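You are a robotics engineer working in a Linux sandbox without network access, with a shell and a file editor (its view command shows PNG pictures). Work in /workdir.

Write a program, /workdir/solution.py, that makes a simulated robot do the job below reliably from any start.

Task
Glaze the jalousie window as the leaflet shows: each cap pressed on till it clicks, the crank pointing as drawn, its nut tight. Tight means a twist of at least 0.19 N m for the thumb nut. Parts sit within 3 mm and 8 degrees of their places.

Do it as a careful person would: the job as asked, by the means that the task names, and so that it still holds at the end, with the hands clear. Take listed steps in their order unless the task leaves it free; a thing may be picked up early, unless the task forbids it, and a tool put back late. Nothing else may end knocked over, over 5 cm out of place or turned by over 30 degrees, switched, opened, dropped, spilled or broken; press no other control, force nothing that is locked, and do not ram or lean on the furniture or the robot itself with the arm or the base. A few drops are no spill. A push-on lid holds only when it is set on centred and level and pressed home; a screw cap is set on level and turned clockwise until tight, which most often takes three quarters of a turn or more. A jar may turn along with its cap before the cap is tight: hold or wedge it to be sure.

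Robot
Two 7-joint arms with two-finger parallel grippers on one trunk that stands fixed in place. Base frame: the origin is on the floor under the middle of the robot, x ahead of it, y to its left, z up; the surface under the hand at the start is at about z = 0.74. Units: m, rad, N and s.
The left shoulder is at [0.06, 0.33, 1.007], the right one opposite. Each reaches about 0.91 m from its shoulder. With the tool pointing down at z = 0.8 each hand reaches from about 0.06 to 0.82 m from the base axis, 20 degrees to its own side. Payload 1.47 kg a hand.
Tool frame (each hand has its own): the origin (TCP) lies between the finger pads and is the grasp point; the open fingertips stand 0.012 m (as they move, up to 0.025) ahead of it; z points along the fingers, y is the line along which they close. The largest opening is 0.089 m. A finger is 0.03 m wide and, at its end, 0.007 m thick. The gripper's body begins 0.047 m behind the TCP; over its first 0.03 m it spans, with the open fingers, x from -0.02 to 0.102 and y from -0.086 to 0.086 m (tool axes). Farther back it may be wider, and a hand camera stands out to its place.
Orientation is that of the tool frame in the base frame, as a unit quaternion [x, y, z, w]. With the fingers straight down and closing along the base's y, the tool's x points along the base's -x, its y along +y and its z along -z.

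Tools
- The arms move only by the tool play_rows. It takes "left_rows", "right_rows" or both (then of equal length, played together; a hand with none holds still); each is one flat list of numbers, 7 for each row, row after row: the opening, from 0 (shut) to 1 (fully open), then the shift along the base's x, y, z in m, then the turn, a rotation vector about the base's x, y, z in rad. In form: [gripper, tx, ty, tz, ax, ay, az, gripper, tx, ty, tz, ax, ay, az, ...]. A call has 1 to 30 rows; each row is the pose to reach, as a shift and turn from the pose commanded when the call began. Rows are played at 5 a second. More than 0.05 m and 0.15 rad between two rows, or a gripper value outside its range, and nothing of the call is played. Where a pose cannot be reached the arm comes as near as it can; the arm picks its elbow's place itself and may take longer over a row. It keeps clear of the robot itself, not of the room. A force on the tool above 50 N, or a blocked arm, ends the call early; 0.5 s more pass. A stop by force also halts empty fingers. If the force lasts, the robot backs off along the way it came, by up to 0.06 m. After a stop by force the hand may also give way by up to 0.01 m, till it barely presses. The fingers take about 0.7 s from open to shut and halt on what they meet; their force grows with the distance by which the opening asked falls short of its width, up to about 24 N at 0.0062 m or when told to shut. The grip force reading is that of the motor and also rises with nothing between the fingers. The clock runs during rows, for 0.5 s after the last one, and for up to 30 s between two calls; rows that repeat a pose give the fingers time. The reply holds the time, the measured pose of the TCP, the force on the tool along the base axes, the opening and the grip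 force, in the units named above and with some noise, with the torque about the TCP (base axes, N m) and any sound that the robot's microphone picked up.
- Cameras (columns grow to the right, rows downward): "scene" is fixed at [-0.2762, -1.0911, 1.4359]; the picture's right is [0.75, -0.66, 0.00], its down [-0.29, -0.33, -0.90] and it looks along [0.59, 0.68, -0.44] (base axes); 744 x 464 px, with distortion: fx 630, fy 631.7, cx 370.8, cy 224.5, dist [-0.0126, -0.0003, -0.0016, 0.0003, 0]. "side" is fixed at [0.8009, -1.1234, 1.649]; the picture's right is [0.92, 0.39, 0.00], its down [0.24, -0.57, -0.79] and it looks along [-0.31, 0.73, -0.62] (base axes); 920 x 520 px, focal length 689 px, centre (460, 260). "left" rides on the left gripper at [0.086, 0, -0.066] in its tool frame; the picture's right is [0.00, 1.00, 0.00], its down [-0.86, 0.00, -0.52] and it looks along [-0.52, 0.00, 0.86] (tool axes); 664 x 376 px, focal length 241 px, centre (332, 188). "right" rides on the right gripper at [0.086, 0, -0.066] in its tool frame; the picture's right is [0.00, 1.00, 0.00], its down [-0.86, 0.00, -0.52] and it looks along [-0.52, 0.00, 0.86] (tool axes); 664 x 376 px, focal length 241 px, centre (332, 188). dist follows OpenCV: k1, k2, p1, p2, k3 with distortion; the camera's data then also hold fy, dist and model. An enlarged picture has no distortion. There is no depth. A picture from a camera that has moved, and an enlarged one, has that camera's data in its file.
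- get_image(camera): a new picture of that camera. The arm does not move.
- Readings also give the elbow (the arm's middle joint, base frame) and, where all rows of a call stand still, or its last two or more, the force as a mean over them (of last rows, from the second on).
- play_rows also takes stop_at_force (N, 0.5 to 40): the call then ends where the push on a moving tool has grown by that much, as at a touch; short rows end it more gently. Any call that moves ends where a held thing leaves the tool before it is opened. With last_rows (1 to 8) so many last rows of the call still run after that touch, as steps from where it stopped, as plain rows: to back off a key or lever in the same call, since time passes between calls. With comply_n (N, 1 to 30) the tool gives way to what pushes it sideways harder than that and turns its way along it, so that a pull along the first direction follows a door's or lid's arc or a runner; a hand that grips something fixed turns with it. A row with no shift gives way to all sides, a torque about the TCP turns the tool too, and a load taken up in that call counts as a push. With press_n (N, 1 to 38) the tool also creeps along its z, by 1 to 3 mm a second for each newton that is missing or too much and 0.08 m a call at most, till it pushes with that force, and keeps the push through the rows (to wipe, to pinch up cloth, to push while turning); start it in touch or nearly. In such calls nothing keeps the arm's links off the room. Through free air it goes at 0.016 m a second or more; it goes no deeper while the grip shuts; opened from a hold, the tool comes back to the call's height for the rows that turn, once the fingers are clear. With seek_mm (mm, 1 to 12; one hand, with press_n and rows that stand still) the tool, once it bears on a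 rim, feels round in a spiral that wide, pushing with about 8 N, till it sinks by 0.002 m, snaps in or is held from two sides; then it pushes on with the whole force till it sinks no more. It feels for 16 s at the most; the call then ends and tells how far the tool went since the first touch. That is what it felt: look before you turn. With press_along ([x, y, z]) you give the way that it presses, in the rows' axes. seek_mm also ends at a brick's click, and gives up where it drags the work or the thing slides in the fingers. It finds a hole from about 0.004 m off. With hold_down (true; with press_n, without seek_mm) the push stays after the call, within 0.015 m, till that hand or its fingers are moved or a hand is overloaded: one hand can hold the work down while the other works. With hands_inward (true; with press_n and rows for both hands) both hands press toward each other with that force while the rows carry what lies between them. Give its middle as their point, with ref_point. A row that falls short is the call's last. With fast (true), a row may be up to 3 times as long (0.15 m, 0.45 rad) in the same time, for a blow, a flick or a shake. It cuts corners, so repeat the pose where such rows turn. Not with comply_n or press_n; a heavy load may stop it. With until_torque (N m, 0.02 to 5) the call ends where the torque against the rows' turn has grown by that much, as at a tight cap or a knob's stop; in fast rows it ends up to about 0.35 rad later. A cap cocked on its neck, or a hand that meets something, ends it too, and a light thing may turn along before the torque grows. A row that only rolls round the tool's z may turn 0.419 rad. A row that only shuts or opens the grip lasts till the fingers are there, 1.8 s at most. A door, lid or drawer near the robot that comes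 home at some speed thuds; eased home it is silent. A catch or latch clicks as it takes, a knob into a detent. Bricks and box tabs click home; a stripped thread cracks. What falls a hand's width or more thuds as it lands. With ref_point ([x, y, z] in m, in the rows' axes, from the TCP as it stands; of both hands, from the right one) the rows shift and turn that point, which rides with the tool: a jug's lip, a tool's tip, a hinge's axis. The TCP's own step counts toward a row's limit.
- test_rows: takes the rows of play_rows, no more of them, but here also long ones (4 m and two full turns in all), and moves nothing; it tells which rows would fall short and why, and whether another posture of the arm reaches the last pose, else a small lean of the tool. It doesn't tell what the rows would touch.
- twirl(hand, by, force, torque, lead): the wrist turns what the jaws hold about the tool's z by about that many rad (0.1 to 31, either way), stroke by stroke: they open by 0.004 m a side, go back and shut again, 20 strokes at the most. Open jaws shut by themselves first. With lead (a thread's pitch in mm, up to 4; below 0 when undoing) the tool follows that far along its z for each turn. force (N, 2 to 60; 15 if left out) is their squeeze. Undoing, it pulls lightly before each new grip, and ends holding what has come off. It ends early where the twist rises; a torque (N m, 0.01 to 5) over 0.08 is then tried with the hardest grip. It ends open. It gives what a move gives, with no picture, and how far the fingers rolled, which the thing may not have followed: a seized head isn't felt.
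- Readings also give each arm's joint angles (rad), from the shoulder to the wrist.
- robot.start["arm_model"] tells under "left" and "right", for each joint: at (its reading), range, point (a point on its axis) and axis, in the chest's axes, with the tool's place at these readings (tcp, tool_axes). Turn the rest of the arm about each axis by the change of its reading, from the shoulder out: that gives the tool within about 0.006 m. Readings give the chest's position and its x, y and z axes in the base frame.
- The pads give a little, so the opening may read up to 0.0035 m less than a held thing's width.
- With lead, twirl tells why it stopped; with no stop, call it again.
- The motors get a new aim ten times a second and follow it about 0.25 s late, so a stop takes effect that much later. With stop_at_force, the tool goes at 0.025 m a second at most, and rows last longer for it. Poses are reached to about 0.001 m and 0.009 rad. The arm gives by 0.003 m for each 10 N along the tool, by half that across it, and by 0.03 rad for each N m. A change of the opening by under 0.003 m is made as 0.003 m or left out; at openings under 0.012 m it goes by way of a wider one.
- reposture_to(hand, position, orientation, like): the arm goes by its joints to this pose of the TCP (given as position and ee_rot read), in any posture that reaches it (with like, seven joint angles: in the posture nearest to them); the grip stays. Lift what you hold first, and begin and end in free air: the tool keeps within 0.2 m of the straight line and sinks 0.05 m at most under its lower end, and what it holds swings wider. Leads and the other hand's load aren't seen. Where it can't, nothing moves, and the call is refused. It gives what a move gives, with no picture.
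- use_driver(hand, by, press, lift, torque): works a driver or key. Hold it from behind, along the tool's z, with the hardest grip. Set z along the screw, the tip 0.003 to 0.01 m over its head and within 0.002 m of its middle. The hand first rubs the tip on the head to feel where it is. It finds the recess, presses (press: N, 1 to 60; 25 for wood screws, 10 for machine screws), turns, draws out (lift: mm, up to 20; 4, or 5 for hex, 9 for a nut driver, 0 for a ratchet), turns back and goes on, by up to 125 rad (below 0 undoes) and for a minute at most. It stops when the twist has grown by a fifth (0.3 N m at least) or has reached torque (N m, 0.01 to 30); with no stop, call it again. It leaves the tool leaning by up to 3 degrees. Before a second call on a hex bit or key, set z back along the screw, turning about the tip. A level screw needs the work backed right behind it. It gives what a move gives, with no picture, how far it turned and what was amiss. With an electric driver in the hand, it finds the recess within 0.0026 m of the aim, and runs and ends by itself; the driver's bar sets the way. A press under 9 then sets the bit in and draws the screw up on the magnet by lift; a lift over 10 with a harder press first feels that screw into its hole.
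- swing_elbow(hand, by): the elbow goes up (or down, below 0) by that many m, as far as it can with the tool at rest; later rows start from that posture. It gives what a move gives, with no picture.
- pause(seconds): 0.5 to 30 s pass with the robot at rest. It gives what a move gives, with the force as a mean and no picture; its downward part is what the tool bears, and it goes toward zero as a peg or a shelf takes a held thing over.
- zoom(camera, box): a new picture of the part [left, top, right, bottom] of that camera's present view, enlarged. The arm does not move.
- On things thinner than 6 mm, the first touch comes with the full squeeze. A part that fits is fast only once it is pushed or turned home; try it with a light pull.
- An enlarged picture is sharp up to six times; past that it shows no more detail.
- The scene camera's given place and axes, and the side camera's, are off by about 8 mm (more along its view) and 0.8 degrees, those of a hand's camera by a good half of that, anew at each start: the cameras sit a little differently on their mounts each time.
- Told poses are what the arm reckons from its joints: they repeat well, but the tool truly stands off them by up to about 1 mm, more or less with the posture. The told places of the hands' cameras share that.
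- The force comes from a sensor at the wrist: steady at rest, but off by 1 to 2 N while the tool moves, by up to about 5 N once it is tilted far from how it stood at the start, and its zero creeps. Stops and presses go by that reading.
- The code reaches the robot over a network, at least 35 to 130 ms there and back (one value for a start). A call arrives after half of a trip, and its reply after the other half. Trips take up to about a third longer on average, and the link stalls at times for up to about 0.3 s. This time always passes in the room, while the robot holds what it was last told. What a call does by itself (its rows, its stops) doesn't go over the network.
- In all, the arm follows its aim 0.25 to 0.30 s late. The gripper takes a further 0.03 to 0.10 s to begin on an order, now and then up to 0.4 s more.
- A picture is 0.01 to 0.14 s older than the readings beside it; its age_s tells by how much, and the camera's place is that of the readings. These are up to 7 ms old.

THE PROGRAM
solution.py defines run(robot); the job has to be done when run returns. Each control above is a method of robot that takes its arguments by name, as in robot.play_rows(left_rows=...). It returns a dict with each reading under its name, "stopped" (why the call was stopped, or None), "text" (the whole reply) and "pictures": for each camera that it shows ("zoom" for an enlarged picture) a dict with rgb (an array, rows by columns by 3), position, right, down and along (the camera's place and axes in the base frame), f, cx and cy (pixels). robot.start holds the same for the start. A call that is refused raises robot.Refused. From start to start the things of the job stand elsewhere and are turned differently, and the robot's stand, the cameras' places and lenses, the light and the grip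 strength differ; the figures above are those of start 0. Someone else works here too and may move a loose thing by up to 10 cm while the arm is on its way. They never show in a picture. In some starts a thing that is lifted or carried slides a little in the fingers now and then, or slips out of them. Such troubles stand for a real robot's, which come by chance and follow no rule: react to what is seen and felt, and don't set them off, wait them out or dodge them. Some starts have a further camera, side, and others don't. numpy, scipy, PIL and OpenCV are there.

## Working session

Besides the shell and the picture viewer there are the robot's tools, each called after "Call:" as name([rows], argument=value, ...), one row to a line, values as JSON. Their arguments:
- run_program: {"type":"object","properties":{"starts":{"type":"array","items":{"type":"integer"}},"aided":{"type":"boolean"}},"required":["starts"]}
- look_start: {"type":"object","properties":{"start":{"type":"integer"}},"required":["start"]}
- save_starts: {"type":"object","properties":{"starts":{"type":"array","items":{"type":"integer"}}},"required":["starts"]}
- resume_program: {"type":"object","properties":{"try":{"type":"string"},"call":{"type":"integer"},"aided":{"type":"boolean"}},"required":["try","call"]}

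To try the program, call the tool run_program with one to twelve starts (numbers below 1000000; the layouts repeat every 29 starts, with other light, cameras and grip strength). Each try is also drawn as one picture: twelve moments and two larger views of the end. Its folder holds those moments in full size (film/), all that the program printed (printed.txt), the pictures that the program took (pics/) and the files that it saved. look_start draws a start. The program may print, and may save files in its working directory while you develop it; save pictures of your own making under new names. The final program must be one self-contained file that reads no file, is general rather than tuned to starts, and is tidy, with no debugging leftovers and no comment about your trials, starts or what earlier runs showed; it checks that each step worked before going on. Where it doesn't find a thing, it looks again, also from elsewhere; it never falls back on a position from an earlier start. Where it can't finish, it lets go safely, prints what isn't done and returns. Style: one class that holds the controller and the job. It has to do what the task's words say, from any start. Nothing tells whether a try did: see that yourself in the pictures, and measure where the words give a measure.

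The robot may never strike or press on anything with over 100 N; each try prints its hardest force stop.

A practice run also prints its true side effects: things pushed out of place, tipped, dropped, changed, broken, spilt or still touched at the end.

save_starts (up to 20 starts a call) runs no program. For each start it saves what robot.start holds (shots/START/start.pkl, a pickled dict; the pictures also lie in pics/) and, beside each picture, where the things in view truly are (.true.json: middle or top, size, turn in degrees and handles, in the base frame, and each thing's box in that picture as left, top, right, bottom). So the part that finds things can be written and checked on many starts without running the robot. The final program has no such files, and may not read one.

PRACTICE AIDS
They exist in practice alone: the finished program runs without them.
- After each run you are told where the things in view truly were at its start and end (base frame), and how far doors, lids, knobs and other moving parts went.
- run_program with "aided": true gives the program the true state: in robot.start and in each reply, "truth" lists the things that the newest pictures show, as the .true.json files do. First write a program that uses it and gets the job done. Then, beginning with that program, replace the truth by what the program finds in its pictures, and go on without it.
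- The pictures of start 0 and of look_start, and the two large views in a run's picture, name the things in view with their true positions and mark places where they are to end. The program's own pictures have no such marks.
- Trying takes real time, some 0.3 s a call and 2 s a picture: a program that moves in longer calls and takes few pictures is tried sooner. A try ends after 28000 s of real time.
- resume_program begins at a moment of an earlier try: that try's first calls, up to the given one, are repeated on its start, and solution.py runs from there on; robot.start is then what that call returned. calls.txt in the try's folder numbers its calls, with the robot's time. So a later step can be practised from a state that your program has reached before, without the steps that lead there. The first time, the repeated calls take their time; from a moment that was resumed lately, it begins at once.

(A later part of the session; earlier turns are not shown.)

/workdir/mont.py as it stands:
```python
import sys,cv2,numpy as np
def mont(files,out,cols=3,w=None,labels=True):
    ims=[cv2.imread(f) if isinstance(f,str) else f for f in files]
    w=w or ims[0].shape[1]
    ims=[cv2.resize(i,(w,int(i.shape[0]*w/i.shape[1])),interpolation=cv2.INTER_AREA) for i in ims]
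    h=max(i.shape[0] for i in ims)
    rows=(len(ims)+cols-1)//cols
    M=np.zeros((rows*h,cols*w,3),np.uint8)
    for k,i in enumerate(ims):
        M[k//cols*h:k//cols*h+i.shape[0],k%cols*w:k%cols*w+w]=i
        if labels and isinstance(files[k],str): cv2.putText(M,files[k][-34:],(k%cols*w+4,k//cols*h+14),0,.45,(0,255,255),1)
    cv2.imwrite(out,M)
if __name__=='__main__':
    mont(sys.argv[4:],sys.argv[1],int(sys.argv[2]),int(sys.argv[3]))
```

Call:
run_program(starts=[33,40,29,30,31,32,34,36,39])

```text
start 33: the program ran to its end; ended at 820 s after 584 calls; force stops 0; side effects: none; picture: runs/036_start33/film.png
truly, at the start (base frame, m): green slat middle [0.66, 0.47, 0.798], turned -93.0 degrees; green slat middle [0.656, 0.39, 0.798], turned -93.0 degrees; frosted slat middle [0.661, 0.51, 0.798], turned -93.0 degrees; frosted slat middle [0.658, 0.43, 0.798], turned -93.0 degrees; window crank middle [0.611, 0.045, 0.757], turned 28.0 degrees; clip cap middle [0.508, -0.305, 0.748], turned 171.0 degrees; clip cap middle [0.463, -0.381, 0.748], turned 136.0 degrees; clip cap middle [0.606, -0.18, 0.748], turned -83.0 degrees; clip cap middle [0.552, -0.081, 0.748], turned -101.0 degrees; clip cap middle [0.558, -0.239, 0.748], turned 145.0 degrees; clip cap middle [0.482, -0.172, 0.748], turned 81.0 degrees; clip cap middle [0.677, -0.358, 0.748], turned 73.0 degrees; clip cap middle [0.567, -0.468, 0.748], turned 87.0 degrees; thumb nut middle [0.666, -0.079, 0.747], turned 85.0 degrees
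truly, at the end (base frame, m): green slat middle [0.566, 0.171, 0.804], turned -90.0 degrees; green slat middle [0.566, 0.259, 0.804], turned -90.0 degrees; frosted slat middle [0.564, -0.007, 0.804], turned -90.0 degrees; frosted slat middle [0.566, 0.081, 0.804], turned -90.0 degrees; window crank middle [0.485, -0.1, 0.813], turned -30.0 degrees; clip cap middle [0.671, -0.007, 0.863], turned 89.0 degrees; clip cap middle [0.671, 0.171, 0.863], turned -90.0 degrees; clip cap middle [0.459, 0.26, 0.863], turned -90.0 degrees; clip cap middle [0.459, -0.007, 0.863], turned -90.0 degrees; clip cap middle [0.671, 0.26, 0.863], turned 90.0 degrees; clip cap middle [0.459, 0.082, 0.863], turned 90.0 degrees; clip cap middle [0.671, 0.082, 0.863], turned 89.0 degrees; clip cap middle [0.459, 0.171, 0.863], turned 90.0 degrees; thumb nut middle [0.46, -0.085, 0.815], turned 30.0 degrees; slat holder middle [0.659, 0.45, 0.76], turned -92.0 degrees
real 864

start 40: the program ran to its end; ended at 897 s after 640 calls; force stops 0; side effects: none; picture: runs/036_start40/film.png
truly, at the start (base frame, m): green slat middle [0.735, 0.32, 0.798], turned -64.0 degrees; green slat middle [0.771, 0.248, 0.798], turned -64.0 degrees; frosted slat middle [0.717, 0.355, 0.798], turned -64.0 degrees; frosted slat middle [0.753, 0.284, 0.798], turned -64.0 degrees; window crank middle [0.568, -0.039, 0.757], turned 50.0 degrees; clip cap middle [0.723, -0.354, 0.748], turned -137.0 degrees; clip cap middle [0.643, -0.093, 0.748], turned -113.0 degrees; clip cap middle [0.484, -0.298, 0.748], turned 179.0 degrees; clip cap middle [0.773, -0.243, 0.748], turned -110.0 degrees; clip cap middle [0.811, -0.102, 0.748], turned -21.0 degrees; clip cap middle [0.664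, -0.587, 0.748], turned 180.0 degrees; clip cap middle [0.693, -0.226, 0.748], turned -163.0 degrees; clip cap middle [0.641, -0.291, 0.748], turned 78.0 degrees; thumb nut middle [0.49, -0.513, 0.747], turned 95.0 degrees
truly, at the end (base frame, m): green slat middle [0.615, 0.021, 0.804], turned -90.0 degrees; green slat middle [0.615, 0.109, 0.804], turned -90.0 degrees; frosted slat middle [0.615, -0.157, 0.804], turned -90.0 degrees; frosted slat middle [0.615, -0.068, 0.804], turned -90.0 degrees; window crank middle [0.537, -0.247, 0.813], turned -25.0 degrees; clip cap middle [0.721, -0.157, 0.863], turned -90.0 degrees; clip cap middle [0.721, 0.11, 0.863], turned -90.0 degrees; clip cap middle [0.509, -0.068, 0.863], turned 90.0 degrees; clip cap middle [0.721, -0.068, 0.863], turned -90.0 degrees; clip cap middle [0.509, 0.021, 0.863], turned -91.0 degrees; clip cap middle [0.509, 0.11, 0.863], turned -90.0 degrees; clip cap middle [0.721, 0.021, 0.863], turned -91.0 degrees; clip cap middle [0.509, -0.157, 0.863], turned 90.0 degrees; thumb nut middle [0.51, -0.235, 0.815], turned 59.0 degrees
real 908

start 29: the program ran to its end; ended at 781 s after 580 calls; force stops 0; side effects: none; picture: runs/036_start29/film.png
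truly, at the start (base frame, m): green slat middle [0.49, 0.353, 0.798], turned -105.0 degrees; green slat middle [0.469, 0.276, 0.798], turned -105.0 degrees; frosted slat middle [0.501, 0.392, 0.798], turned -105.0 degrees; frosted slat middle [0.48, 0.315, 0.798], turned -105.0 degrees; window crank middle [0.346, -0.29, 0.757], turned -8.0 degrees; clip cap middle [0.43, -0.057, 0.748], turned -169.0 degrees; clip cap middle [0.469, 0.018, 0.748], turned 69.0 degrees; clip cap middle [0.664, -0.385, 0.748], turned 147.0 degrees; clip cap middle [0.573, -0.29, 0.748], turned 19.0 degrees; clip cap middle [0.379, -0.396, 0.748], turned -85.0 degrees; clip cap middle [0.525, -0.263, 0.748], turned -26.0 degrees; clip cap middle [0.518, -0.022, 0.748], turned -7.0 degrees; clip cap middle [0.642, -0.029, 0.748], turned -114.0 degrees; thumb nut middle [0.545, -0.527, 0.747], turned -17.0 degrees; slat holder middle [0.485, 0.334, 0.76], turned -105.0 degrees
truly, at the end (base frame, m): green slat middle [0.466, 0.071, 0.804], turned -90.0 degrees; green slat middle [0.466, 0.161, 0.804], turned -90.0 degrees; frosted slat middle [0.465, -0.107, 0.804], turned -90.0 degrees; frosted slat middle [0.465, -0.017, 0.804], turned -90.0 degrees; window crank middle [0.385, -0.2, 0.813], turned -31.0 degrees; clip cap middle [0.571, 0.071, 0.863], turned -90.0 degrees; clip cap middle [0.359, -0.107, 0.863], turned -90.0 degrees; clip cap middle [0.571, 0.16, 0.863], turned 90.0 degrees; clip cap middle [0.571, -0.018, 0.863], turned 90.0 degrees; clip cap middle [0.571, -0.107, 0.863], turned -90.0 degrees; clip cap middle [0.359, 0.071, 0.863], turned -91.0 degrees; clip cap middle [0.359, 0.16, 0.863], turned -91.0 degrees; clip cap middle [0.359, -0.018, 0.863], turned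 -90.0 degrees; thumb nut middle [0.36, -0.185, 0.815], turned -34.0 degrees; slat holder middle [0.485, 0.334, 0.76], turned -105.0 degrees
real 837

start 30: the program ran to its end; ended at 725 s after 538 calls; force stops 0; side effects: none; picture: runs/036_start30/film.png
truly, at the start (base frame, m): green slat middle [0.559, 0.491, 0.798], turned -113.0 degrees; green slat middle [0.527, 0.417, 0.798], turned -113.0 degrees; frosted slat middle [0.575, 0.527, 0.798], turned -113.0 degrees; frosted slat middle [0.543, 0.454, 0.798], turned -113.0 degrees; window crank middle [0.465, 0.207, 0.757], turned 173.0 degrees; clip cap middle [0.413, -0.024, 0.748], turned 153.0 degrees; clip cap middle [0.662, -0.294, 0.748], turned -124.0 degrees; clip cap middle [0.506, 0.081, 0.748], turned 70.0 degrees; clip cap middle [0.31, -0.155, 0.748], turned 55.0 degrees; clip cap middle [0.442, -0.219, 0.748], turned 173.0 degrees; clip cap middle [0.586, -0.181, 0.748], turned -4.0 degrees; clip cap middle [0.569, -0.001, 0.748], turned -89.0 degrees; clip cap middle [0.684, -0.249, 0.748], turned 158.0 degrees; thumb nut middle [0.302, -0.234, 0.747], turned -103.0 degrees
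truly, at the end (base frame, m): green slat middle [0.416, 0.221, 0.804], turned -90.0 degrees; green slat middle [0.416, 0.311, 0.804], turned -90.0 degrees; frosted slat middle [0.415, 0.043, 0.804], turned -90.0 degrees; frosted slat middle [0.415, 0.133, 0.804], turned -90.0 degrees; window crank middle [0.335, -0.05, 0.813], turned -30.0 degrees; clip cap middle [0.309, 0.221, 0.863], turned 89.0 degrees; clip cap middle [0.309, 0.31, 0.863], turned -90.0 degrees; clip cap middle [0.309, 0.043, 0.863], turned -90.0 degrees; clip cap middle [0.521, 0.31, 0.863], turned 90.0 degrees; clip cap middle [0.521, 0.043, 0.863], turned 90.0 degrees; clip cap middle [0.521, 0.132, 0.863], turned -90.0 degrees; clip cap middle [0.309, 0.132, 0.863], turned -89.0 degrees; clip cap middle [0.521, 0.221, 0.863], turned 90.0 degrees; thumb nut middle [0.31, -0.035, 0.815], turned -92.0 degrees; slat holder middle [0.551, 0.472, 0.76], turned -113.0 degrees
real 754

start 31: the program ran to its end; ended at 737 s after 553 calls; force stops 0; side effects: none; picture: runs/036_start31/film.png
truly, at the start (base frame, m): green slat middle [0.426, 0.566, 0.798], turned -77.0 degrees; green slat middle [0.444, 0.487, 0.798], turned -77.0 degrees; frosted slat middle [0.418, 0.605, 0.798], turned -77.0 degrees; frosted slat middle [0.435, 0.526, 0.798], turned -77.0 degrees; window crank middle [0.52, 0.115, 0.757], turned -124.0 degrees; clip cap middle [0.411, 0.031, 0.748], turned -140.0 degrees; clip cap middle [0.673, -0.326, 0.748], turned 95.0 degrees; clip cap middle [0.462, -0.128, 0.748], turned -104.0 degrees; clip cap middle [0.3, 0.0, 0.748], turned 101.0 degrees; clip cap middle [0.322, -0.272, 0.748], turned 56.0 degrees; clip cap middle [0.576, -0.328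, 0.748], turned -94.0 degrees; clip cap middle [0.517, 0.034, 0.748], turned -66.0 degrees; clip cap middle [0.399, -0.107, 0.748], turned -116.0 degrees; thumb nut middle [0.622, -0.059, 0.747], turned 12.0 degrees
truly, at the end (base frame, m): green slat middle [0.466, 0.271, 0.804], turned -90.0 degrees; green slat middle [0.466, 0.361, 0.804], turned -90.0 degrees; frosted slat middle [0.465, 0.093, 0.804], turned -90.0 degrees; frosted slat middle [0.465, 0.181, 0.804], turned -90.0 degrees; window crank middle [0.385, 0.0, 0.813], turned -30.0 degrees; clip cap middle [0.571, 0.182, 0.863], turned 90.0 degrees; clip cap middle [0.359, 0.271, 0.863], turned 90.0 degrees; clip cap middle [0.571, 0.093, 0.863], turned -90.0 degrees; clip cap middle [0.359, 0.093, 0.863], turned 89.0 degrees; clip cap middle [0.571, 0.36, 0.863], turned 90.0 degrees; clip cap middle [0.359, 0.36, 0.863], turned -90.0 degrees; clip cap middle [0.359, 0.182, 0.863], turned -90.0 degrees; clip cap middle [0.571, 0.271, 0.863], turned -90.0 degrees; thumb nut middle [0.36, 0.015, 0.815], turned 5.0 degrees; slat holder middle [0.431, 0.546, 0.76], turned -78.0 degrees
real 767

start 32: the program ran to its end; ended at 912 s after 646 calls; force stops 0; side effects: none; picture: runs/036_start32/film.png
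truly, at the start (base frame, m): green slat middle [0.529, 0.464, 0.798], turned -97.0 degrees; green slat middle [0.519, 0.384, 0.798], turned -97.0 degrees; frosted slat middle [0.534, 0.503, 0.798], turned -97.0 degrees; frosted slat middle [0.524, 0.424, 0.798], turned -97.0 degrees; window crank middle [0.632, 0.106, 0.757], turned 38.0 degrees; clip cap middle [0.737, -0.049, 0.748], turned -58.0 degrees; clip cap middle [0.54, -0.167, 0.748], turned 18.0 degrees; clip cap middle [0.771, -0.097, 0.748], turned 126.0 degrees; clip cap middle [0.649, -0.209, 0.748], turned -11.0 degrees; clip cap middle [0.54, 0.029, 0.748], turned 117.0 degrees; clip cap middle [0.489, -0.012, 0.748], turned -52.0 degrees; clip cap middle [0.643, -0.051, 0.748], turned 18.0 degrees; clip cap middle [0.488, -0.208, 0.748], turned -143.0 degrees; thumb nut middle [0.579, -0.283, 0.747], turned 138.0 degrees; slat holder middle [0.526, 0.444, 0.76], turned -97.0 degrees
truly, at the end (base frame, m): green slat middle [0.566, 0.171, 0.804], turned -90.0 degrees; green slat middle [0.566, 0.26, 0.804], turned -90.0 degrees; frosted slat middle [0.566, -0.008, 0.804], turned -90.0 degrees; frosted slat middle [0.565, 0.082, 0.804], turned -90.0 degrees; window crank middle [0.485, -0.1, 0.813], turned -30.0 degrees; clip cap middle [0.459, 0.171, 0.863], turned -91.0 degrees; clip cap middle [0.671, -0.007, 0.863], turned -90.0 degrees; clip cap middle [0.459, 0.26, 0.863], turned 90.0 degrees; clip cap middle [0.459, -0.007, 0.863], turned -90.0 degrees; clip cap middle [0.459, 0.082, 0.863], turned 89.0 degrees; clip cap middle [0.671, 0.171, 0.863], turned -90.0 degrees; clip cap middle [0.671, 0.082, 0.863], turned 90.0 degrees; clip cap middle [0.671, 0.26, 0.863], turned -90.0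 degrees; thumb nut middle [0.46, -0.085, 0.815], turned 116.0 degrees; slat holder middle [0.526, 0.443, 0.76], turned -97.0 degrees
real 957

start 34: the program ran to its end; ended at 763 s after 535 calls; force stops 0; side effects: none; picture: runs/036_start34/film.png
truly, at the start (base frame, m): green slat middle [0.554, 0.463, 0.798], turned -85.0 degrees; green slat middle [0.561, 0.383, 0.798], turned -85.0 degrees; frosted slat middle [0.551, 0.503, 0.798], turned -85.0 degrees; frosted slat middle [0.558, 0.423, 0.798], turned -85.0 degrees; window crank middle [0.718, -0.195, 0.757], turned -82.0 degrees; clip cap middle [0.495, 0.136, 0.748], turned -17.0 degrees; clip cap middle [0.478, -0.476, 0.748], turned -44.0 degrees; clip cap middle [0.726, -0.317, 0.748], turned 13.0 degrees; clip cap middle [0.493, -0.088, 0.748], turned 110.0 degrees; clip cap middle [0.451, -0.302, 0.748], turned 72.0 degrees; clip cap middle [0.598, -0.123, 0.748], turned 25.0 degrees; clip cap middle [0.46, -0.029, 0.748], turned 73.0 degrees; clip cap middle [0.771, -0.257, 0.748], turned -66.0 degrees; thumb nut middle [0.585, -0.247, 0.747], turned -56.0 degrees
truly, at the end (base frame, m): green slat middle [0.515, 0.122, 0.804], turned -90.0 degrees; green slat middle [0.515, 0.21, 0.804], turned -90.0 degrees; frosted slat middle [0.515, -0.056, 0.804], turned -90.0 degrees; frosted slat middle [0.515, 0.033, 0.804], turned -90.0 degrees; window crank middle [0.435, -0.15, 0.813], turned -31.0 degrees; clip cap middle [0.621, 0.21, 0.863], turned -90.0 degrees; clip cap middle [0.621, 0.121, 0.863], turned -90.0 degrees; clip cap middle [0.621, -0.057, 0.863], turned 90.0 degrees; clip cap middle [0.409, 0.032, 0.863], turned 90.0 degrees; clip cap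 middle [0.409, 0.121, 0.863], turned 90.0 degrees; clip cap middle [0.409, -0.057, 0.863], turned -89.0 degrees; clip cap middle [0.409, 0.21, 0.863], turned -91.0 degrees; clip cap middle [0.621, 0.032, 0.863], turned -90.0 degrees; thumb nut middle [0.41, -0.135, 0.815], turned -70.0 degrees; slat holder middle [0.556, 0.443, 0.76], turned -85.0 degrees
real 773

start 36: the program ran to its end; ended at 700 s after 539 calls; force stops 0; side effects: none; picture: runs/036_start36/film.png
truly, at the start (base frame, m): green slat middle [0.402, 0.341, 0.798], turned -91.0 degrees; green slat middle [0.4, 0.261, 0.798], turned -91.0 degrees; frosted slat middle [0.402, 0.381, 0.798], turned -91.0 degrees; frosted slat middle [0.401, 0.301, 0.798], turned -91.0 degrees; window crank middle [0.657, -0.53, 0.757], turned 31.0 degrees; clip cap middle [0.443, 0.079, 0.748], turned 159.0 degrees; clip cap middle [0.671, -0.107, 0.748], turned -128.0 degrees; clip cap middle [0.45, -0.374, 0.748], turned 130.0 degrees; clip cap middle [0.595, -0.369, 0.748], turned -164.0 degrees; clip cap middle [0.615, -0.226, 0.748], turned 170.0 degrees; clip cap middle [0.528, -0.519, 0.748], turned -109.0 degrees; clip cap middle [0.385, -0.253, 0.748], turned -15.0 degrees; clip cap middle [0.659, -0.3, 0.748], turned 102.0 degrees; thumb nut middle [0.463, -0.156, 0.747], turned 120.0 degrees; slat holder middle [0.401, 0.321, 0.76], turned -91.0 degrees
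truly, at the end (base frame, m): green slat middle [0.466, 0.071, 0.804], turned -90.0 degrees; green slat middle [0.465, 0.16, 0.804], turned -90.0 degrees; frosted slat middle [0.465, -0.107, 0.804], turned -90.0 degrees; frosted slat middle [0.465, -0.017, 0.804], turned -90.0 degrees; window crank middle [0.385, -0.2, 0.813], turned -30.0 degrees; clip cap middle [0.359, 0.071, 0.863], turned 90.0 degrees; clip cap middle [0.571, -0.107, 0.863], turned -90.0 degrees; clip cap middle [0.571, 0.16, 0.863], turned 90.0 degrees; clip cap middle [0.571, -0.018, 0.863], turned -90.0 degrees; clip cap middle [0.359, -0.107, 0.863], turned 89.0 degrees; clip cap middle [0.359, 0.16, 0.863], turned -90.0 degrees; clip cap middle [0.359, -0.018, 0.863], turned -90.0 degrees; clip cap middle [0.571, 0.071, 0.863], turned 90.0 degrees; thumb nut middle [0.36, -0.185, 0.815], turned 105.0 degrees; slat holder middle [0.401, 0.322, 0.76], turned -91.0 degrees
real 747

start 39: the program ran to its end; ended at 690 s after 515 calls; force stops 0; side effects: none; picture: runs/036_start39/film.png
truly, at the start (base frame, m): green slat middle [0.602, 0.309, 0.798], turned -58.0 degrees; green slat middle [0.644, 0.241, 0.798], turned -58.0 degrees; frosted slat middle [0.581, 0.343, 0.798], turned -58.0 degrees; frosted slat middle [0.623, 0.275, 0.798], turned -58.0 degrees; window crank middle [0.459, -0.53, 0.757], turned -124.0 degrees; clip cap middle [0.564, -0.435, 0.748], turned -169.0 degrees; clip cap middle [0.569, -0.3, 0.748], turned -116.0 degrees; clip cap middle [0.633, -0.546, 0.748], turned 82.0 degrees; clip cap middle [0.703, -0.508, 0.748], turned 39.0 degrees; clip cap middle [0.416, -0.377, 0.748], turned 147.0 degrees; clip cap middle [0.584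, 0.003, 0.748], turned -127.0 degrees; clip cap middle [0.712, -0.415, 0.748], turned 25.0 degrees; clip cap middle [0.522, -0.126, 0.748], turned 49.0 degrees; thumb nut middle [0.61, -0.368, 0.747], turned -72.0 degrees; slat holder middle [0.613, 0.292, 0.76], turned -58.0 degrees
truly, at the end (base frame, m): green slat middle [0.566, 0.021, 0.804], turned -90.0 degrees; green slat middle [0.566, 0.11, 0.804], turned -90.0 degrees; frosted slat middle [0.566, -0.157, 0.804], turned -90.0 degrees; frosted slat middle [0.564, -0.068, 0.804], turned -90.0 degrees; window crank middle [0.485, -0.25, 0.813], turned -30.0 degrees; clip cap middle [0.671, 0.11, 0.863], turned -90.0 degrees; clip cap middle [0.459, -0.157, 0.863], turned 91.0 degrees; clip cap middle [0.671, 0.021, 0.863], turned 89.0 degrees; clip cap middle [0.671, -0.068, 0.863], turned 90.0 degrees; clip cap middle [0.459, 0.021, 0.863], turned 90.0 degrees; clip cap middle [0.459, 0.11, 0.863], turned 90.0 degrees; clip cap middle [0.671, -0.157, 0.863], turned 90.0 degrees; clip cap middle [0.459, -0.068, 0.863], turned -90.0 degrees; thumb nut middle [0.46, -0.235, 0.815], turned -103.0 degrees
real 685
```

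```bash
cd /workdir; ./sm 036; W=170 ./lg runs/036_start40 | sed -n '/^== near_cap_4/,$p'
```

```text
### 036_start29  == the_thumb_nut: call 577 t=775 real=833
 [81] t=98.1 play_rows {'fast': True} STOP stopped in row 6 (right hand): the held thing left the tool ['heard: thud']
clearing the frame: the cap slipped from the fingers
near cap 1: the right hand did not get through: out of reach
 [344] t=453.3 play_rows {'fast': True} STOP stopped in row 12 (right hand): the held thing left the tool ['heard: thud']
near cap 1: the cap slipped from the fingers
The window is glazed.
### 036_start30  == the_thumb_nut: call 535 t=718 real=750
The window is glazed.
### 036_start31  == the_thumb_nut: call 550 t=730 real=763
 [90] t=104.5 play_rows {'fast': True} STOP stopped in row 18 (right hand): the held thing left the tool ['heard: thud']
clearing the frame: the cap slipped from the fingers
near cap 2: a cap is no longer where it lay
The window is glazed.
### 036_start32  == the_thumb_nut: call 643 t=906 real=953
 [62] t=67.7 play_rows {'fast': False} STOP stopped in row 1 (right hand): the held thing left the tool []
clearing the frame: the crank slipped from the fingers
far cap 3: a cap is no longer where it lay
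The window is glazed.
### 036_start33  == the_thumb_nut: call 581 t=813 real=860
slat 1: the slat does not go down its slot
 [271] t=362.0 play_rows {'fast': False} STOP stopped in row 1 (left hand): the held thing left the tool []
far cap 1: the cap slipped from the fingers
the thumb nut: a nut is no longer where it lay
The window is glazed.
### 036_start34  == the_thumb_nut: call 532 t=757 real=768
The window is glazed.
### 036_start36  == the_thumb_nut: call 534 t=691 real=740
far cap 1: a cap is no longer where it lay
The window is glazed.
### 036_start39  == the_thumb_nut: call 512 t=685 real=682
clearing the frame: a cap is no longer where it lay
slat 4: the slat does not go into the clips
The window is glazed.
### 036_start40  == the_thumb_nut: call 637 t=891 real=904
clearing the frame: no part that is needed is in sight and in reach
The window is glazed.
== near_cap_4: call 516 t=724 real=754
 take [516] ready crank lie 0 skew -10 floor 2 at [526. -344.5 -29.5] right cost 1.1 pitch 20 slide 0 w 24 open 45 head 141
 fit#210 [519] fit_lying m0.48 n192 d [-0.9 1.8 -0.1 -0. 0. -0.2]
 lifted t= 734.8 24.0 27.5 [-0.7, -0.2, -0.8]
 fit#211 [528] sight_frame m0.31 n264 d [-0.2 1. -0.8 -0.1 0. -0.1]
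 fit#212 [529] check_load m0.28 n122 d [-0.6 -0.6 -0.8 0.2 -0. -0. ]
 fit#213 [529] aim m0.35 n213 d [0.2 0.1 0. 0. -0. -0. ]
 [533] t=746.2 {f: 3} STOP row 28 force []
 [533] lower to -4.0 f3 -> 1.0 [-0.3 0.3 1. -0.1 -0. 0.4] [-0.2, 0.0, 0.1] STOP
 fit#214 [536] confirm m0.18 n197 d [-0.4 0. 1.6 -0.7 5. 0.6]
== the_crank: call 536 t=748 real=778
 take [536] ready nut lie 0 skew 0 floor 4 at [492.2 -514.9 7.6] right cost 0.0 pitch 0 slide 0 w 25 open 39 head -22
 fit#215 [540] fit_lying m0.41 n104 d [-2.6 2.4 0.1 -0. 0. 3.7]
 lifted t= 759.7 24.7 27.9 [-0.7, 0.5, -0.3]
 fit#216 [548] sight_frame m0.35 n105 d [0.2 2. 0.7 0. -0. -0. ]
 fit#217 [549] check_load m0.17 n102 d [-0.9 0. -0.4 -0. -0.7 0. ]
 fit#218 [549] aim m0.37 n55 d [-0.3 0.1 0. -0. -0. 0. ]
 [552] t=767.4 {f: 3} STOP row 8 force []
 [552] lower to -4.0 f3 -> 10.4 [-0.2 -0.2 10.4 0.2 -0.1 0.1] [-0.8, 0.5, -0.3] STOP
 [553] t=770.2 {'press_n': 6, 'seek_mm': 3, 'press_along': [0, 0, -1]} STOP stopped in row 8 (right hand): it sank and bears again, or is held from two sides; the command
 fit#219 [556] confirm m0.38 n102 d [0.5 -0.9 4.5 -0.1 1.4 0. ]
 [615] t=867.4 {'until_torque': 0.08} STOP stopped in row 9 (right hand): the torque grew by the amount asked; the commanded pose is now the measured one []
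 [622] t=878.5 {'until_torque': 0.26} STOP stopped in row 14 (right hand): the torque grew by the amount asked; the commanded pose is now the measured one []
 [627] t=883.3 {'until_torque': 0.26} STOP stopped in row 3 (right hand): the torque grew by the amount asked; the commanded pose is now the measured one []
 [634] t=889.5 {'until_torque': 0.26} STOP stopped in row 3 (right hand): the torque grew by the amount asked; the commanded pose is now the measured one []
 fit#220 [637] confirm m0.59 n104 d [2. -1.2 0.5 0.2 0.6 -0. ]
== the_thumb_nut: call 637 t=891 real=904
The window is glazed.
```

```bash
cd /workdir; rm -f v/a.png; python3 mont.py v/a.png 2 664 runs/036_start40/fit/{212,214,220}.jpg runs/036_start39/fit/$(grep -A0 'confirm' runs/036_start39/log.txt | tail -1 | sed 's/.*#\([0-9]*\).*/\1/').jpg; for s in 29 30 31 32 33 34 36 39; do echo "# $s"; ./lg runs/036_start$s | sed -n '/^== near_cap_4/,$p' | grep -e check_load -e confirm -e 'take ' -e 'lower to' | cut -c1-120; done
```

```text
# 29
 take [458] ready crank lie 0 skew 0 floor 2 at [316.1 -287.1 -7.6] right cost 0.6 pitch 10 slide 0 w 24 open 38 head -8
 fit#193 [472] check_load m0.58 n174 d [0.2 0.2 -0.5 -0.1 -0.7 0.2]
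 [475] lower to -4.0 f3 -> 2.5 [0.1 -0.5 2.5 -0.2 0.2 -0.1] [1.7, -0.2, -0.8] STOP
 fit#195 [478] confirm m0.68 n121 d [0.3 0.4 2.3 -0.7 5.8 0. ]
 take [478] ready nut lie 0 skew 0 floor 4 at [543.8 -529. -2.7] right cost 0.0 pitch 0 slide 0 w 25 open 39 head -18
 fit#198 [491] check_load m0.26 n104 d [0.5 0. -0.7 0. -0.8 -0. ]
 [494] lower to -4.0 f3 -> 7.2 [0.5 -0.4 7.2 0.1 -0. 0.1] [0.8, 0.3, -0.6] STOP
 fit#200 [497] confirm m0.47 n104 d [0. 0.6 6.5 0.8 0.8 0. ]
 fit#201 [577] confirm m0.49 n104 d [0.9 0. 1.9 -0.6 0.4 -0. ]
# 30
 take [423] ready crank lie 0 skew 0 floor 2 at [444.4 -138.9 -30.1] right cost 0.2 pitch 20 slide 0 w 24 open 38 head 1
 fit#174 [436] check_load m0.46 n147 d [-0.2 0.3 -0.1 -0.2 0.1 0.3]
 [438] lower to -4.0 f3 -> 0.6 [0.7 0.3 0.6 -0.2 -0.2 0.3] [-1.0, -0.2, 0.2] STOP
 fit#176 [441] confirm m0.29 n197 d [-0.1 0.2 1.8 0.1 5.4 -0. ]
 take [441] ready nut lie 0 skew 0 floor 4 at [301.4 -234.1 0.8] right cost 0.0 pitch 0 slide 0 w 25 open 39 head 16
 fit#179 [454] check_load m0.39 n104 d [0.7 0. -0.6 0. -1.4 -0. ]
 [458] lower to -4.0 f3 -> 6.8 [0.3 -0.2 6.8 0.3 0.2 0. ] [-0.5, 0.5, 0.4] STOP
 fit#181 [461] confirm m0.42 n104 d [0. 0.6 6.1 -0.7 0.1 0. ]
 fit#182 [535] confirm m0.50 n104 d [1. 0.6 1.6 -0.5 0.6 -0. ]
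# 31
 take [418] ready crank lie 0 skew 0 floor 2 at [568.1 -65.5 -179.6] right cost 4.1 pitch 20 slide 0 w 24 open 32 head 0
 fit#199 [432] check_load m0.46 n147 d [0.5 -0.7 0.4 -0.1 0.1 0.8]
 [435] lower to -4.0 f3 -> -0.4 [0.1 0. -0.4 0.2 0.1 0.1] [0.0, 0.4, 0.1] STOP
 fit#201 [438] confirm m0.29 n196 d [0.1 0.4 0.2 0.1 5.2 -0. ]
 take [438] ready nut lie 0 skew 0 floor 4 at [623.2 -60.3 -1.8] right cost 0.1 pitch 0 slide 0 w 25 open 39 head -17
 fit#204 [452] check_load m0.12 n104 d [0.1 0. -0.1 -0. -0.4 -0. ]
 [454] lower to -4.0 f3 -> 6.2 [0.2 0.3 6.2 -0.2 -0.1 0. ] [1.0, 0.5, -0.1] STOP
 fit#206 [457] confirm m0.46 n104 d [0.2 -0.5 7.1 -0.1 1.2 -0. ]
 fit#207 [550] confirm m0.47 n104 d [0.6 0.4 1.8 0.1 1.2 0. ]
# 32
 take [518] ready crank lie 0 skew 0 floor 2 at [506.8 -290.1 59.9] right cost 0.2 pitch 20 slide 0 w 24 open 38 head -1
 fit#215 [532] check_load m0.34 n178 d [0.1 0.4 1. -0.2 0.3 -0.2]
 [535] lower to -4.0 f3 -> 0.2 [-0.1 0.1 0.2 0. -0.1 -0.2] [0.8, 0.3, 0.8] STOP
 fit#217 [538] confirm m0.24 n195 d [0. -0. 1.1 -0.4 5.3 -0. ]
 take [538] ready nut lie 0 skew 0 floor 4 at [580.7 -283.6 -1.7] right cost 0.0 pitch 0 slide 0 w 25 open 39 head -2
 fit#220 [551] check_load m0.20 n104 d [-0.1 -0. 0.2 -0. 0.4 -0. ]
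 [555] lower to -4.0 f3 -> 6.7 [0.4 -0.7 6.7 0.1 -0.2 -0.1] [0.9, -0.2, 0.5] STOP
 fit#222 [558] confirm m0.51 n104 d [0.4 0.5 6.9 0.5 0.7 0. ]
 fit#223 [643] confirm m0.43 n104 d [0.7 0.7 1.4 -0.6 -0. -0. ]
# 33
 take [465] ready crank lie 0 skew 0 floor 2 at [505.1 -231.9 60.7] right cost 0.8 pitch 20 slide 0 w 24 open 38 head 61
 fit#226 [477] check_load m0.57 n119 d [0.1 0.1 -0.9 -0.1 -0.8 0.4]
 [479] lower to -4.0 f3 -> 1.0 [-0.2 0.1 1. 0.2 0.1 -0.2] [0.6, -0.1, -0.8] STOP
 fit#228 [482] confirm m0.49 n148 d [0.3 0.1 2.3 -0.1 5.6 -0.1]
 take [482] ready nut lie 0 skew 0 floor 4 at [450. -227.4 -5.2] right cost 0.0 pitch 0 slide 0 w 25 open 39 head 10
 take [491] ready nut lie 0 skew 0 floor 4 at [515.2 -255.8 3. ] right cost 0.0 pitch 0 slide 0 w 25 open 39 head 3
 fit#234 [504] check_load m0.17 n102 d [0.2 0. -0.4 0. -0.7 -0. ]
 [508] lower to -4.0 f3 -> 6.1 [0.1 0. 6.1 -0.2 0.3 0.1] [0.7, -0.6, -0.8] STOP
 fit#236 [511] confirm m0.41 n102 d [0.1 0.2 6.1 -0. 0.7 -0. ]
 fit#237 [581] confirm m0.60 n104 d [1.3 0.2 2. 0.1 0.9 0. ]
# 34
 take [418] ready crank lie 0 skew 0 floor 2 at [444.6 -242.1 -30.6] right cost 0.2 pitch 20 slide 0 w 24 open 38 head 1
 fit#173 [431] check_load m0.55 n124 d [0.3 0.2 -1. -0.2 -0.4 0.3]
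 [435] lower to -4.0 f3 -> 0.0 [-0.2 -0.5 0. -0.3 -0.3 -0.4] [0.6, -0.2, 0.3] STOP
 fit#175 [438] confirm m0.40 n197 d [0.2 0.6 1.1 -0.4 5.8 -0. ]
 take [438] ready nut lie 0 skew 0 floor 4 at [584.5 -247. -0.8] right cost 0.0 pitch 0 slide 0 w 25 open 39 head 14
 fit#178 [451] check_load m0.18 n102 d [-0.3 0. -0.3 -0. -1.2 0. ]
 [454] lower to -4.0 f3 -> 6.1 [-0.5 -0.2 6.1 0.1 0. -0.1] [0.7, -1.7, 0.7] STOP
 fit#180 [457] confirm m0.58 n102 d [1.5 0.5 6.9 -0.3 1. -0. ]
 fit#181 [532] confirm m0.49 n104 d [1.5 0.2 1.2 0.1 0.7 0. ]
# 36
 take [404] ready crank lie 0 skew 0 floor 2 at [633.5 -547.1 31.3] right cost 0.2 pitch 20 slide 0 w 24 open 38 head -1
 fit#185 [417] check_load m0.51 n140 d [0.1 -0.4 -0.1 0.1 -0.4 -0.8]
 [421] lower to -4.0 f3 -> 0.2 [-0.3 0.2 0.2 0.2 0.1 -0. ] [0.0, 0.4, -0.4] STOP
 fit#187 [424] confirm m0.32 n196 d [0.1 0. 0.8 0.2 5.6 0. ]
 take [424] ready nut lie 0 skew 0 floor 4 at [450.1 -266.4 0.1] right cost 0.1 pitch 0 slide 0 w 25 open 39 head 90
 fit#190 [436] check_load m0.32 n104 d [0.2 0. -0.5 -0. -0.7 -0. ]
 [440] lower to -4.0 f3 -> 6.1 [0.1 -0.2 6.1 -0.2 -0.1 -0.2] [0.2, 0.1, -0.2] STOP
 fit#192 [443] confirm m0.41 n104 d [0.2 0.5 6.3 -0.4 -0.5 0. ]
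 fit#193 [534] confirm m0.63 n102 d [0.9 0.6 1.4 -0.4 0.5 -0. ]
# 39
 take [399] ready crank lie 0 skew 0 floor 2 at [473.6 -506.5 -124.1] right cost 0.2 pitch 20 slide 0 w 24 open 38 head 
 fit#199 [410] check_load m0.39 n163 d [0.1 -0.4 0.4 -0.2 2. 0.4]
 [414] lower to -4.0 f3 -> -0.5 [-0.2 0.1 -0.5 0.1 0.2 0. ] [-0.2, 0.5, 1.5] STOP
 fit#201 [417] confirm m0.30 n197 d [-0. 0. 0.9 -0.1 5.8 -0. ]
 take [417] ready nut lie 0 skew 0 floor 4 at [609.4 -368.2 2.4] right cost 0.0 pitch 0 slide 0 w 25 open 39 head 2
 fit#204 [428] check_load m0.16 n102 d [0.2 0. -0. -0. -0.4 0. ]
 [432] lower to -4.0 f3 -> 5.4 [-0.3 -0.1 5.4 0.1 -0.1 0.2] [-0.5, 1.1, 1.1] STOP
 fit#206 [435] confirm m0.37 n102 d [0.1 0.3 5.6 0.6 1.4 -0. ]
 fit#207 [512] confirm m0.48 n104 d [1.6 -0.4 1.5 0.1 0.5 0. ]
```

View /workdir/v/a.png

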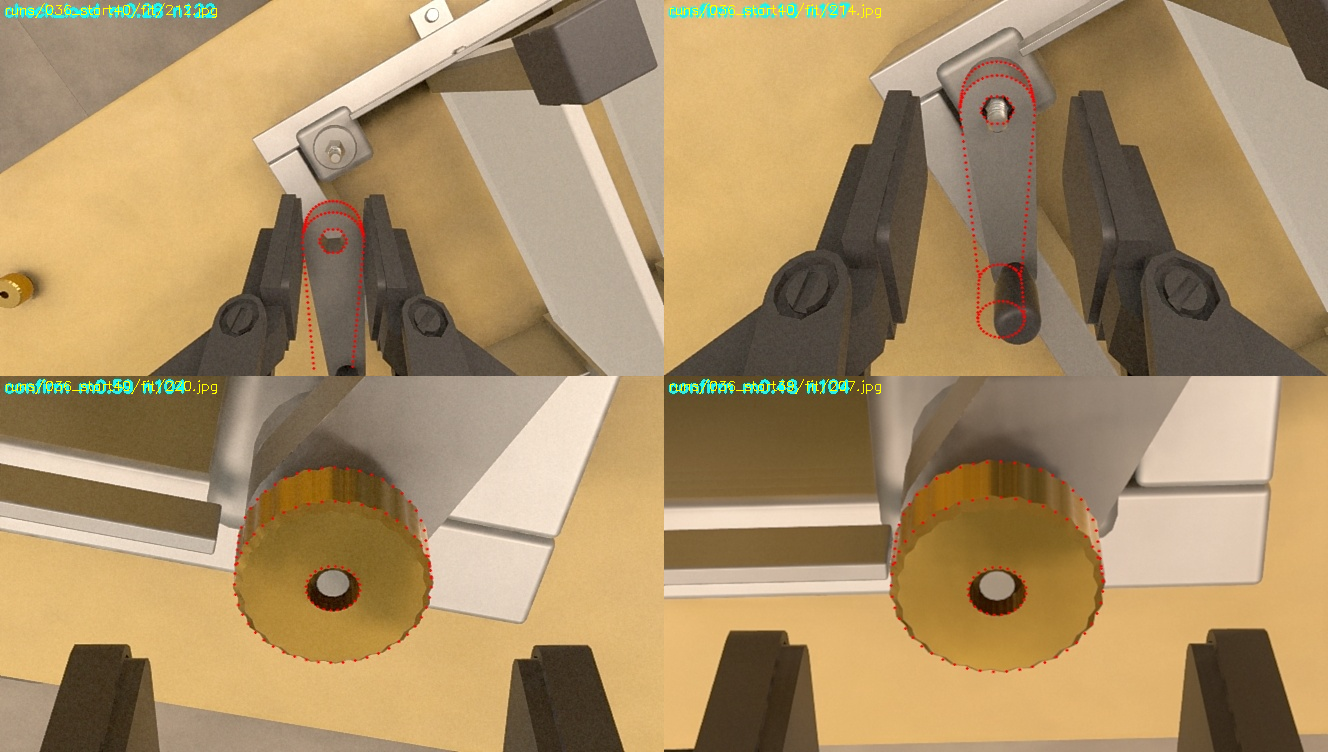

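```bash
cd /workdir; ./lg runs/036_start29 | grep -B12 'did not get through' | cut -c1-220; echo; ./lg runs/036_start33 | grep -B34 'not go down' | grep -v sight_frame | cut -c1-120; echo; ./lg runs/036_start39 | grep -B16 -A3 'not go into' | cut -c1-120; echo;  ./lg runs/036_start40 | sed -n '1,/^== clearing/p' | grep -v -e sight_frame -e find_holder -e lifted -e 'lower to' -e STOP| cut -c1-140 | tail -42
```

```text
 fit#155 [325] sight_frame m0.37 n459 d [-0.1 0.7 0.9 0.1 0. 0. ]
 fit#156 [326] check_load m0.58 n79 d [0.2 -0.4 -0.2 -0. -0.1 -0. ]
 fit#157 [326] aim m0.28 n148 d [0.7 -0.3 -0. -0. 0. 0. ]
 [328] t=430.8 {f: 3} STOP row 11 force []
 [328] lower to -4.0 f3 -> 4.3 [0.1 0.3 4.3 -0. -0.2 0.2] [0.2, 0.2, 0.5] STOP
 [329] t=433.7 {'press_n': 16, 'seek_mm': 3, 'press_along': [0, 0, -1]} STOP stopped in row 8 (right hand): it sank and bears again, or is held from two sides; the commanded pose is now the measured o
 fit#158 [332] confirm m0.60 n92 d [0.8 -0.9 0.7 0.6 -2.1 0.4]
== far_cap_4: call 332 t=436 real=521
 take [332] ready cap lie 0 skew 0 floor 4 at [428.7 -266.4 90.4] right cost 0.6 pitch 20 slide 4 w 20 open 34 head -90
 fit#159 [335] fit_lying m0.59 n92 d [0.7 1.7 0.1 -0. -0. 0.1]
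 lifted t= 444.1 19.8 27.2 [1.1, -0.8, 0.3]
 [342] t=450.1 {'fast': True} ['right hand out of reach, approached as far as the arm can: row 6 (row 6: joint 1 at its end (1 is at the shoulder); short by 0.01 m and 0.105 rad)']
near cap 1: the right hand did not get through: out of reach

 fit#48 [141] side m0.39 n117 d [0.8 0.3 -9.5 0. 0.5 0. ]
 fit#49 [141] side m0.20 n119 d [0.4 0.1 -1.6 0. -0.1 0. ]
 fit#50 [141] side m0.20 n114 d [0.3 -0.1 -10.5 0. -0.1 0. ]
 fit#51 [141] side m0.13 n114 d [0.3 0. 0.2 0. -0.8 0. ]
 fit#53 [143] side m0.40 n112 d [-0.1 0.6 -0.9 0.1 -0.1 -0. ]
 fit#54 [143] side m0.28 n116 d [-0.4 -0.1 0.1 -0. -0.2 -0. ]
 fit#55 [143] side m0.41 n112 d [-0.1 0.6 11.1 0.1 -0.1 -0. ]
 fit#56 [143] side m0.22 n105 d [-0.2 0.2 3.9 0. -0.6 0. ]
 fit#57 [143] side m0.23 n100 d [-0.1 -0. -10.4 -0. -0.6 0. ]
 [150] t=199.3 {f: 5} STOP row 9 force []
 [150] lower to -6.0 f5 -> 0.1 [-0.9 0.1 0.1 0.1 0.2 0.1] [1.0, 0.5, -1.6] STOP
 fit#59 [151] side m0.23 n58 d [-0. 0. 1. 0. 0.2 -0. ]
 fit#60 [151] side m0.27 n59 d [-0.1 -0.1 -9.3 0. 1.3 -0. ]
 fit#61 [151] side m0.23 n59 d [-0. 0.2 12.5 0. -0.1 -0. ]
 fit#62 [151] side m0.05 n75 d [0.6 -0.1 -3.8 -0. -2.1 0. ]
 fit#63 [151] side m0.09 n81 d [3.1 0. 1.1 -0. -0.1 -0. ]
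 [152] t=201.5 {f: 10} STOP row 6 force []
 [152] lower to -6.0 f10 -> 2.6 [-0.6 -0.1 2.6 0. 0.3 0. ] [0.7, 0.0, -2.8] STOP
 fit#65 [153] side m0.23 n58 d [0. -0. -2.2 0. -0.2 0. ]
 fit#66 [153] side m0.25 n60 d [-0.2 -0.1 -12. 0. 1.2 -0. ]
 fit#67 [153] side m0.24 n58 d [-0. 0.1 9.6 0. -0.3 0. ]
 fit#68 [153] side m0.08 n76 d [0.1 -0.1 -4.6 -0. -0.2 0. ]
 fit#69 [153] side m0.06 n80 d [1.4 0. 0.4 0. -1.9 0. ]
 [154] t=204.0 {f: 15} STOP row 6 force []
 [154] lower to -6.0 f15 -> 2.1 [-0.1 -1. 2.1 -0.1 -0.4 -0.1] [0.6, 0.9, -2.2] STOP
 fit#71 [155] side m0.13 n57 d [-0. 0. -0.7 0. 0.8 -0. ]
 fit#72 [155] side m0.23 n60 d [-0.2 -0.1 -11. 0. 1.9 -0. ]
 fit#73 [155] side m0.22 n58 d [0.1 0.1 10.5 0. 0.6 -0. ]
 fit#74 [155] side m0.04 n75 d [1.6 -0. -5.1 0. -1.7 0. ]
 fit#75 [155] side m0.05 n80 d [1.9 0. 2. 0. -1.4 -0. ]
slat 1: the slat does not go down its slot

== slat_3: call 201 t=261 real=317
 fit#123 [214] sight_frame m0.36 n669 d [0.3 0.1 -0.5 -0. -0.1 -0.1]
 fit#124 [215] sight_frame m0.35 n528 d [-0.4 1.1 -0.7 -0. -0. -0. ]
 fit#125 [215] side m0.44 n118 d [-0.2 0. -0.1 0. 0.1 -0. ]
 fit#126 [215] side m0.45 n118 d [-0.3 0. -12.1 -0. 0.1 -0. ]
 fit#127 [215] side m0.45 n118 d [-0.3 0.1 11.7 0. -0.1 -0. ]
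 fit#128 [215] side m0.16 n115 d [-0.2 -0.1 5.6 -0. 0.3 -0. ]
 fit#129 [215] side m0.13 n115 d [-0.2 0. 1.6 0. -0.3 0. ]
 fit#130 [217] sight_frame m0.34 n504 d [-0.4 1.1 -0.5 -0. -0. -0. ]
 fit#131 [217] side m0.45 n115 d [0.1 0. 0.4 0. 0. -0. ]
 fit#132 [217] side m0.33 n116 d [0.1 -0.1 -7.7 0. -0.3 0. ]
 fit#133 [217] side m0.45 n115 d [0. -0. 12.4 0. 0. -0. ]
 fit#134 [217] side m0.19 n102 d [-0. -0. 1.6 -0. -0. 0. ]
 fit#135 [217] side m0.13 n94 d [-0.1 -0. -6.7 0. -0.6 0. ]
 [222] t=285.8 {f: 5} STOP row 8 force []
 [222] lower to 95.6 f5 -> 105.4 [0.7 -0.4 105.4 0.1 -0.6 -0.2] [0.1, 0.4, -2.3] STOP
slat 4: the slat does not go into the clips
 fit#136 [230] sight_frame m0.36 n684 d [0.4 0.3 -0.5 -0. -0.1 -0.1]
 fit#137 [231] sight_frame m0.34 n530 d [-0.2 1.2 -0.7 -0. -0. 0. ]
 fit#138 [231] side m0.35 n118 d [-0.4 -0.2 -3.8 0. -0.4 0. ]

 part#29 cap lie 0 [772.4 -243. 739. ] yaw 160 6.2s
 part#31 cap lie 0 [641.7 -291.9 739. ] yaw 168 3.0s
 part#34 cap lie 2 [484.9 -293.3 750.5] yaw -0 3.8s
 take [62] any cap lie 0 skew 0 floor 4 at [641. -93.3 -22.5] right cost 0.5 pitch 20 slide -4 w 20 open 34 head -23
 [65] REPOSTURE [2.175, 0.01, -2.361, 1.815, 0.079, 0.986, -0.215]
 fit#35 [67] fit_lying m0.37 n92 d [2.6 0.1 0.1 0. -0. 0.2]
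 [74] REPOSTURE [-0.072, -0.002, -0.113, 1.808, 0.08, 0.993, -0.222]
 part#37 cap lie 0 [580.6 -318.1 739. ] yaw 89 1.9s
 take [83] any crank lie 0 skew 0 floor 15 at [547.1 -62.5 49.7] right cost 4.1 pitch 20 slide 0 w 15 open 29 head 110
 fit#38 [86] fit_lying m0.44 n144 d [1.4 0.7 0.1 -0. 0. 0.3]
 part#40 crank lie 0 [525.7 -344. 738.9] yaw -30 1.4s
 drag [102] right cap [691.7 -226.3 107.7] [-50.8 21. 0. ] 0.0
 fit#41 [105] fit_lying m0.57 n92 d [0.4 -0.6 0. -0. -0. -0.5]
 part#43 cap lie 0 [649.5 -208. 739. ] yaw 108 1.4s
 take [113] any cap lie 0 skew 0 floor 4 at [649.5 -208. 107.7] right cost 0.9 pitch 20 slide 0 w 20 open 34 head -72
 fit#44 [116] fit_lying m0.59 n92 d [0. 0.3 0.1 -0. -0. 0.1]
 part#46 cap lie 0 [623. -357.7 739. ] yaw 30 1.9s
 drag [132] right cap [808.8 -100.9 69.4] [5.7 -13.9 0. ] 2.0
 fit#47 [135] fit_lying m0.51 n92 d [0.1 -2.2 -0.1 0. -0. -0. ]
 part#49 cap lie 0 [816.7 -113.3 739. ] yaw 69 1.5s
 take [145] any cap lie 0 skew 0 floor 4 at [816.7 -113.3 69. ] right cost 1.9 pitch 40 slide 0 w 20 open 34 head 69
 fit#50 [148] fit_lying m0.53 n92 d [-0.6 -1.9 0.1 0. -0. 0.2]
 part#52 cap lie 0 [481.4 -378.5 739. ] yaw 60 1.8s
 drag [164] right cap [772.4 -243. 160. ] [21. -50.8 0. ] 0.35
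 [167] REPOSTURE [-2.384, 0.01, 2.204, 1.815, 0.065, 0.988, -0.206]
 fit#53 [169] fit_lying m0.44 n91 d [4.1 2.4 0.1 -0. -0. -0.1]
 [176] REPOSTURE [-2.283, 0.019, 2.107, 1.82, 0.054, 0.983, -0.199]
 part#55 cap lie 0 [777.7 -343.6 739.1] yaw -21 2.7s
clearing the frame: no part that is needed is in sight and in reach
 [188] REPOSTURE [-2.187, 0.009, 2.007, 1.81, 0.068, 0.995, -0.211]
 part#66 crank lie 0 [526. -344.5 739.1] yaw -29 0.7s
 part#67 nut lie 0 [492.2 -514.9 739. ] yaw 8 2.3s
 part#68 cap lie 0 [623. -357.7 739. ] yaw 30 3.1s
 part#69 cap lie 0 [581.7 -317.9 739. ] yaw 90 2.6s
 part#70 cap lie 0 [777.8 -343.4 739.1] yaw 159 2.6s
 part#71 cap lie 0 [724.7 -355. 739.1] yaw 133 2.7s
 part#72 cap lie 0 [667.7 -588.1 739. ] yaw 90 2.7s
 part#73 cap lie 0 [481.5 -378.4 739. ] yaw 61 2.7s
 [201] REPOSTURE [-2.185, 0.016, 2.007, 1.815, 0.058, 0.986, -0.206]
 part#75 cap lie 0 [641.9 -292. 739. ] yaw 168 3.3s
 part#79 cap lie 0 [483.7 -300.8 739. ] yaw 90 2.0s
== clearing_the_frame: call 214 t=311 real=387
```

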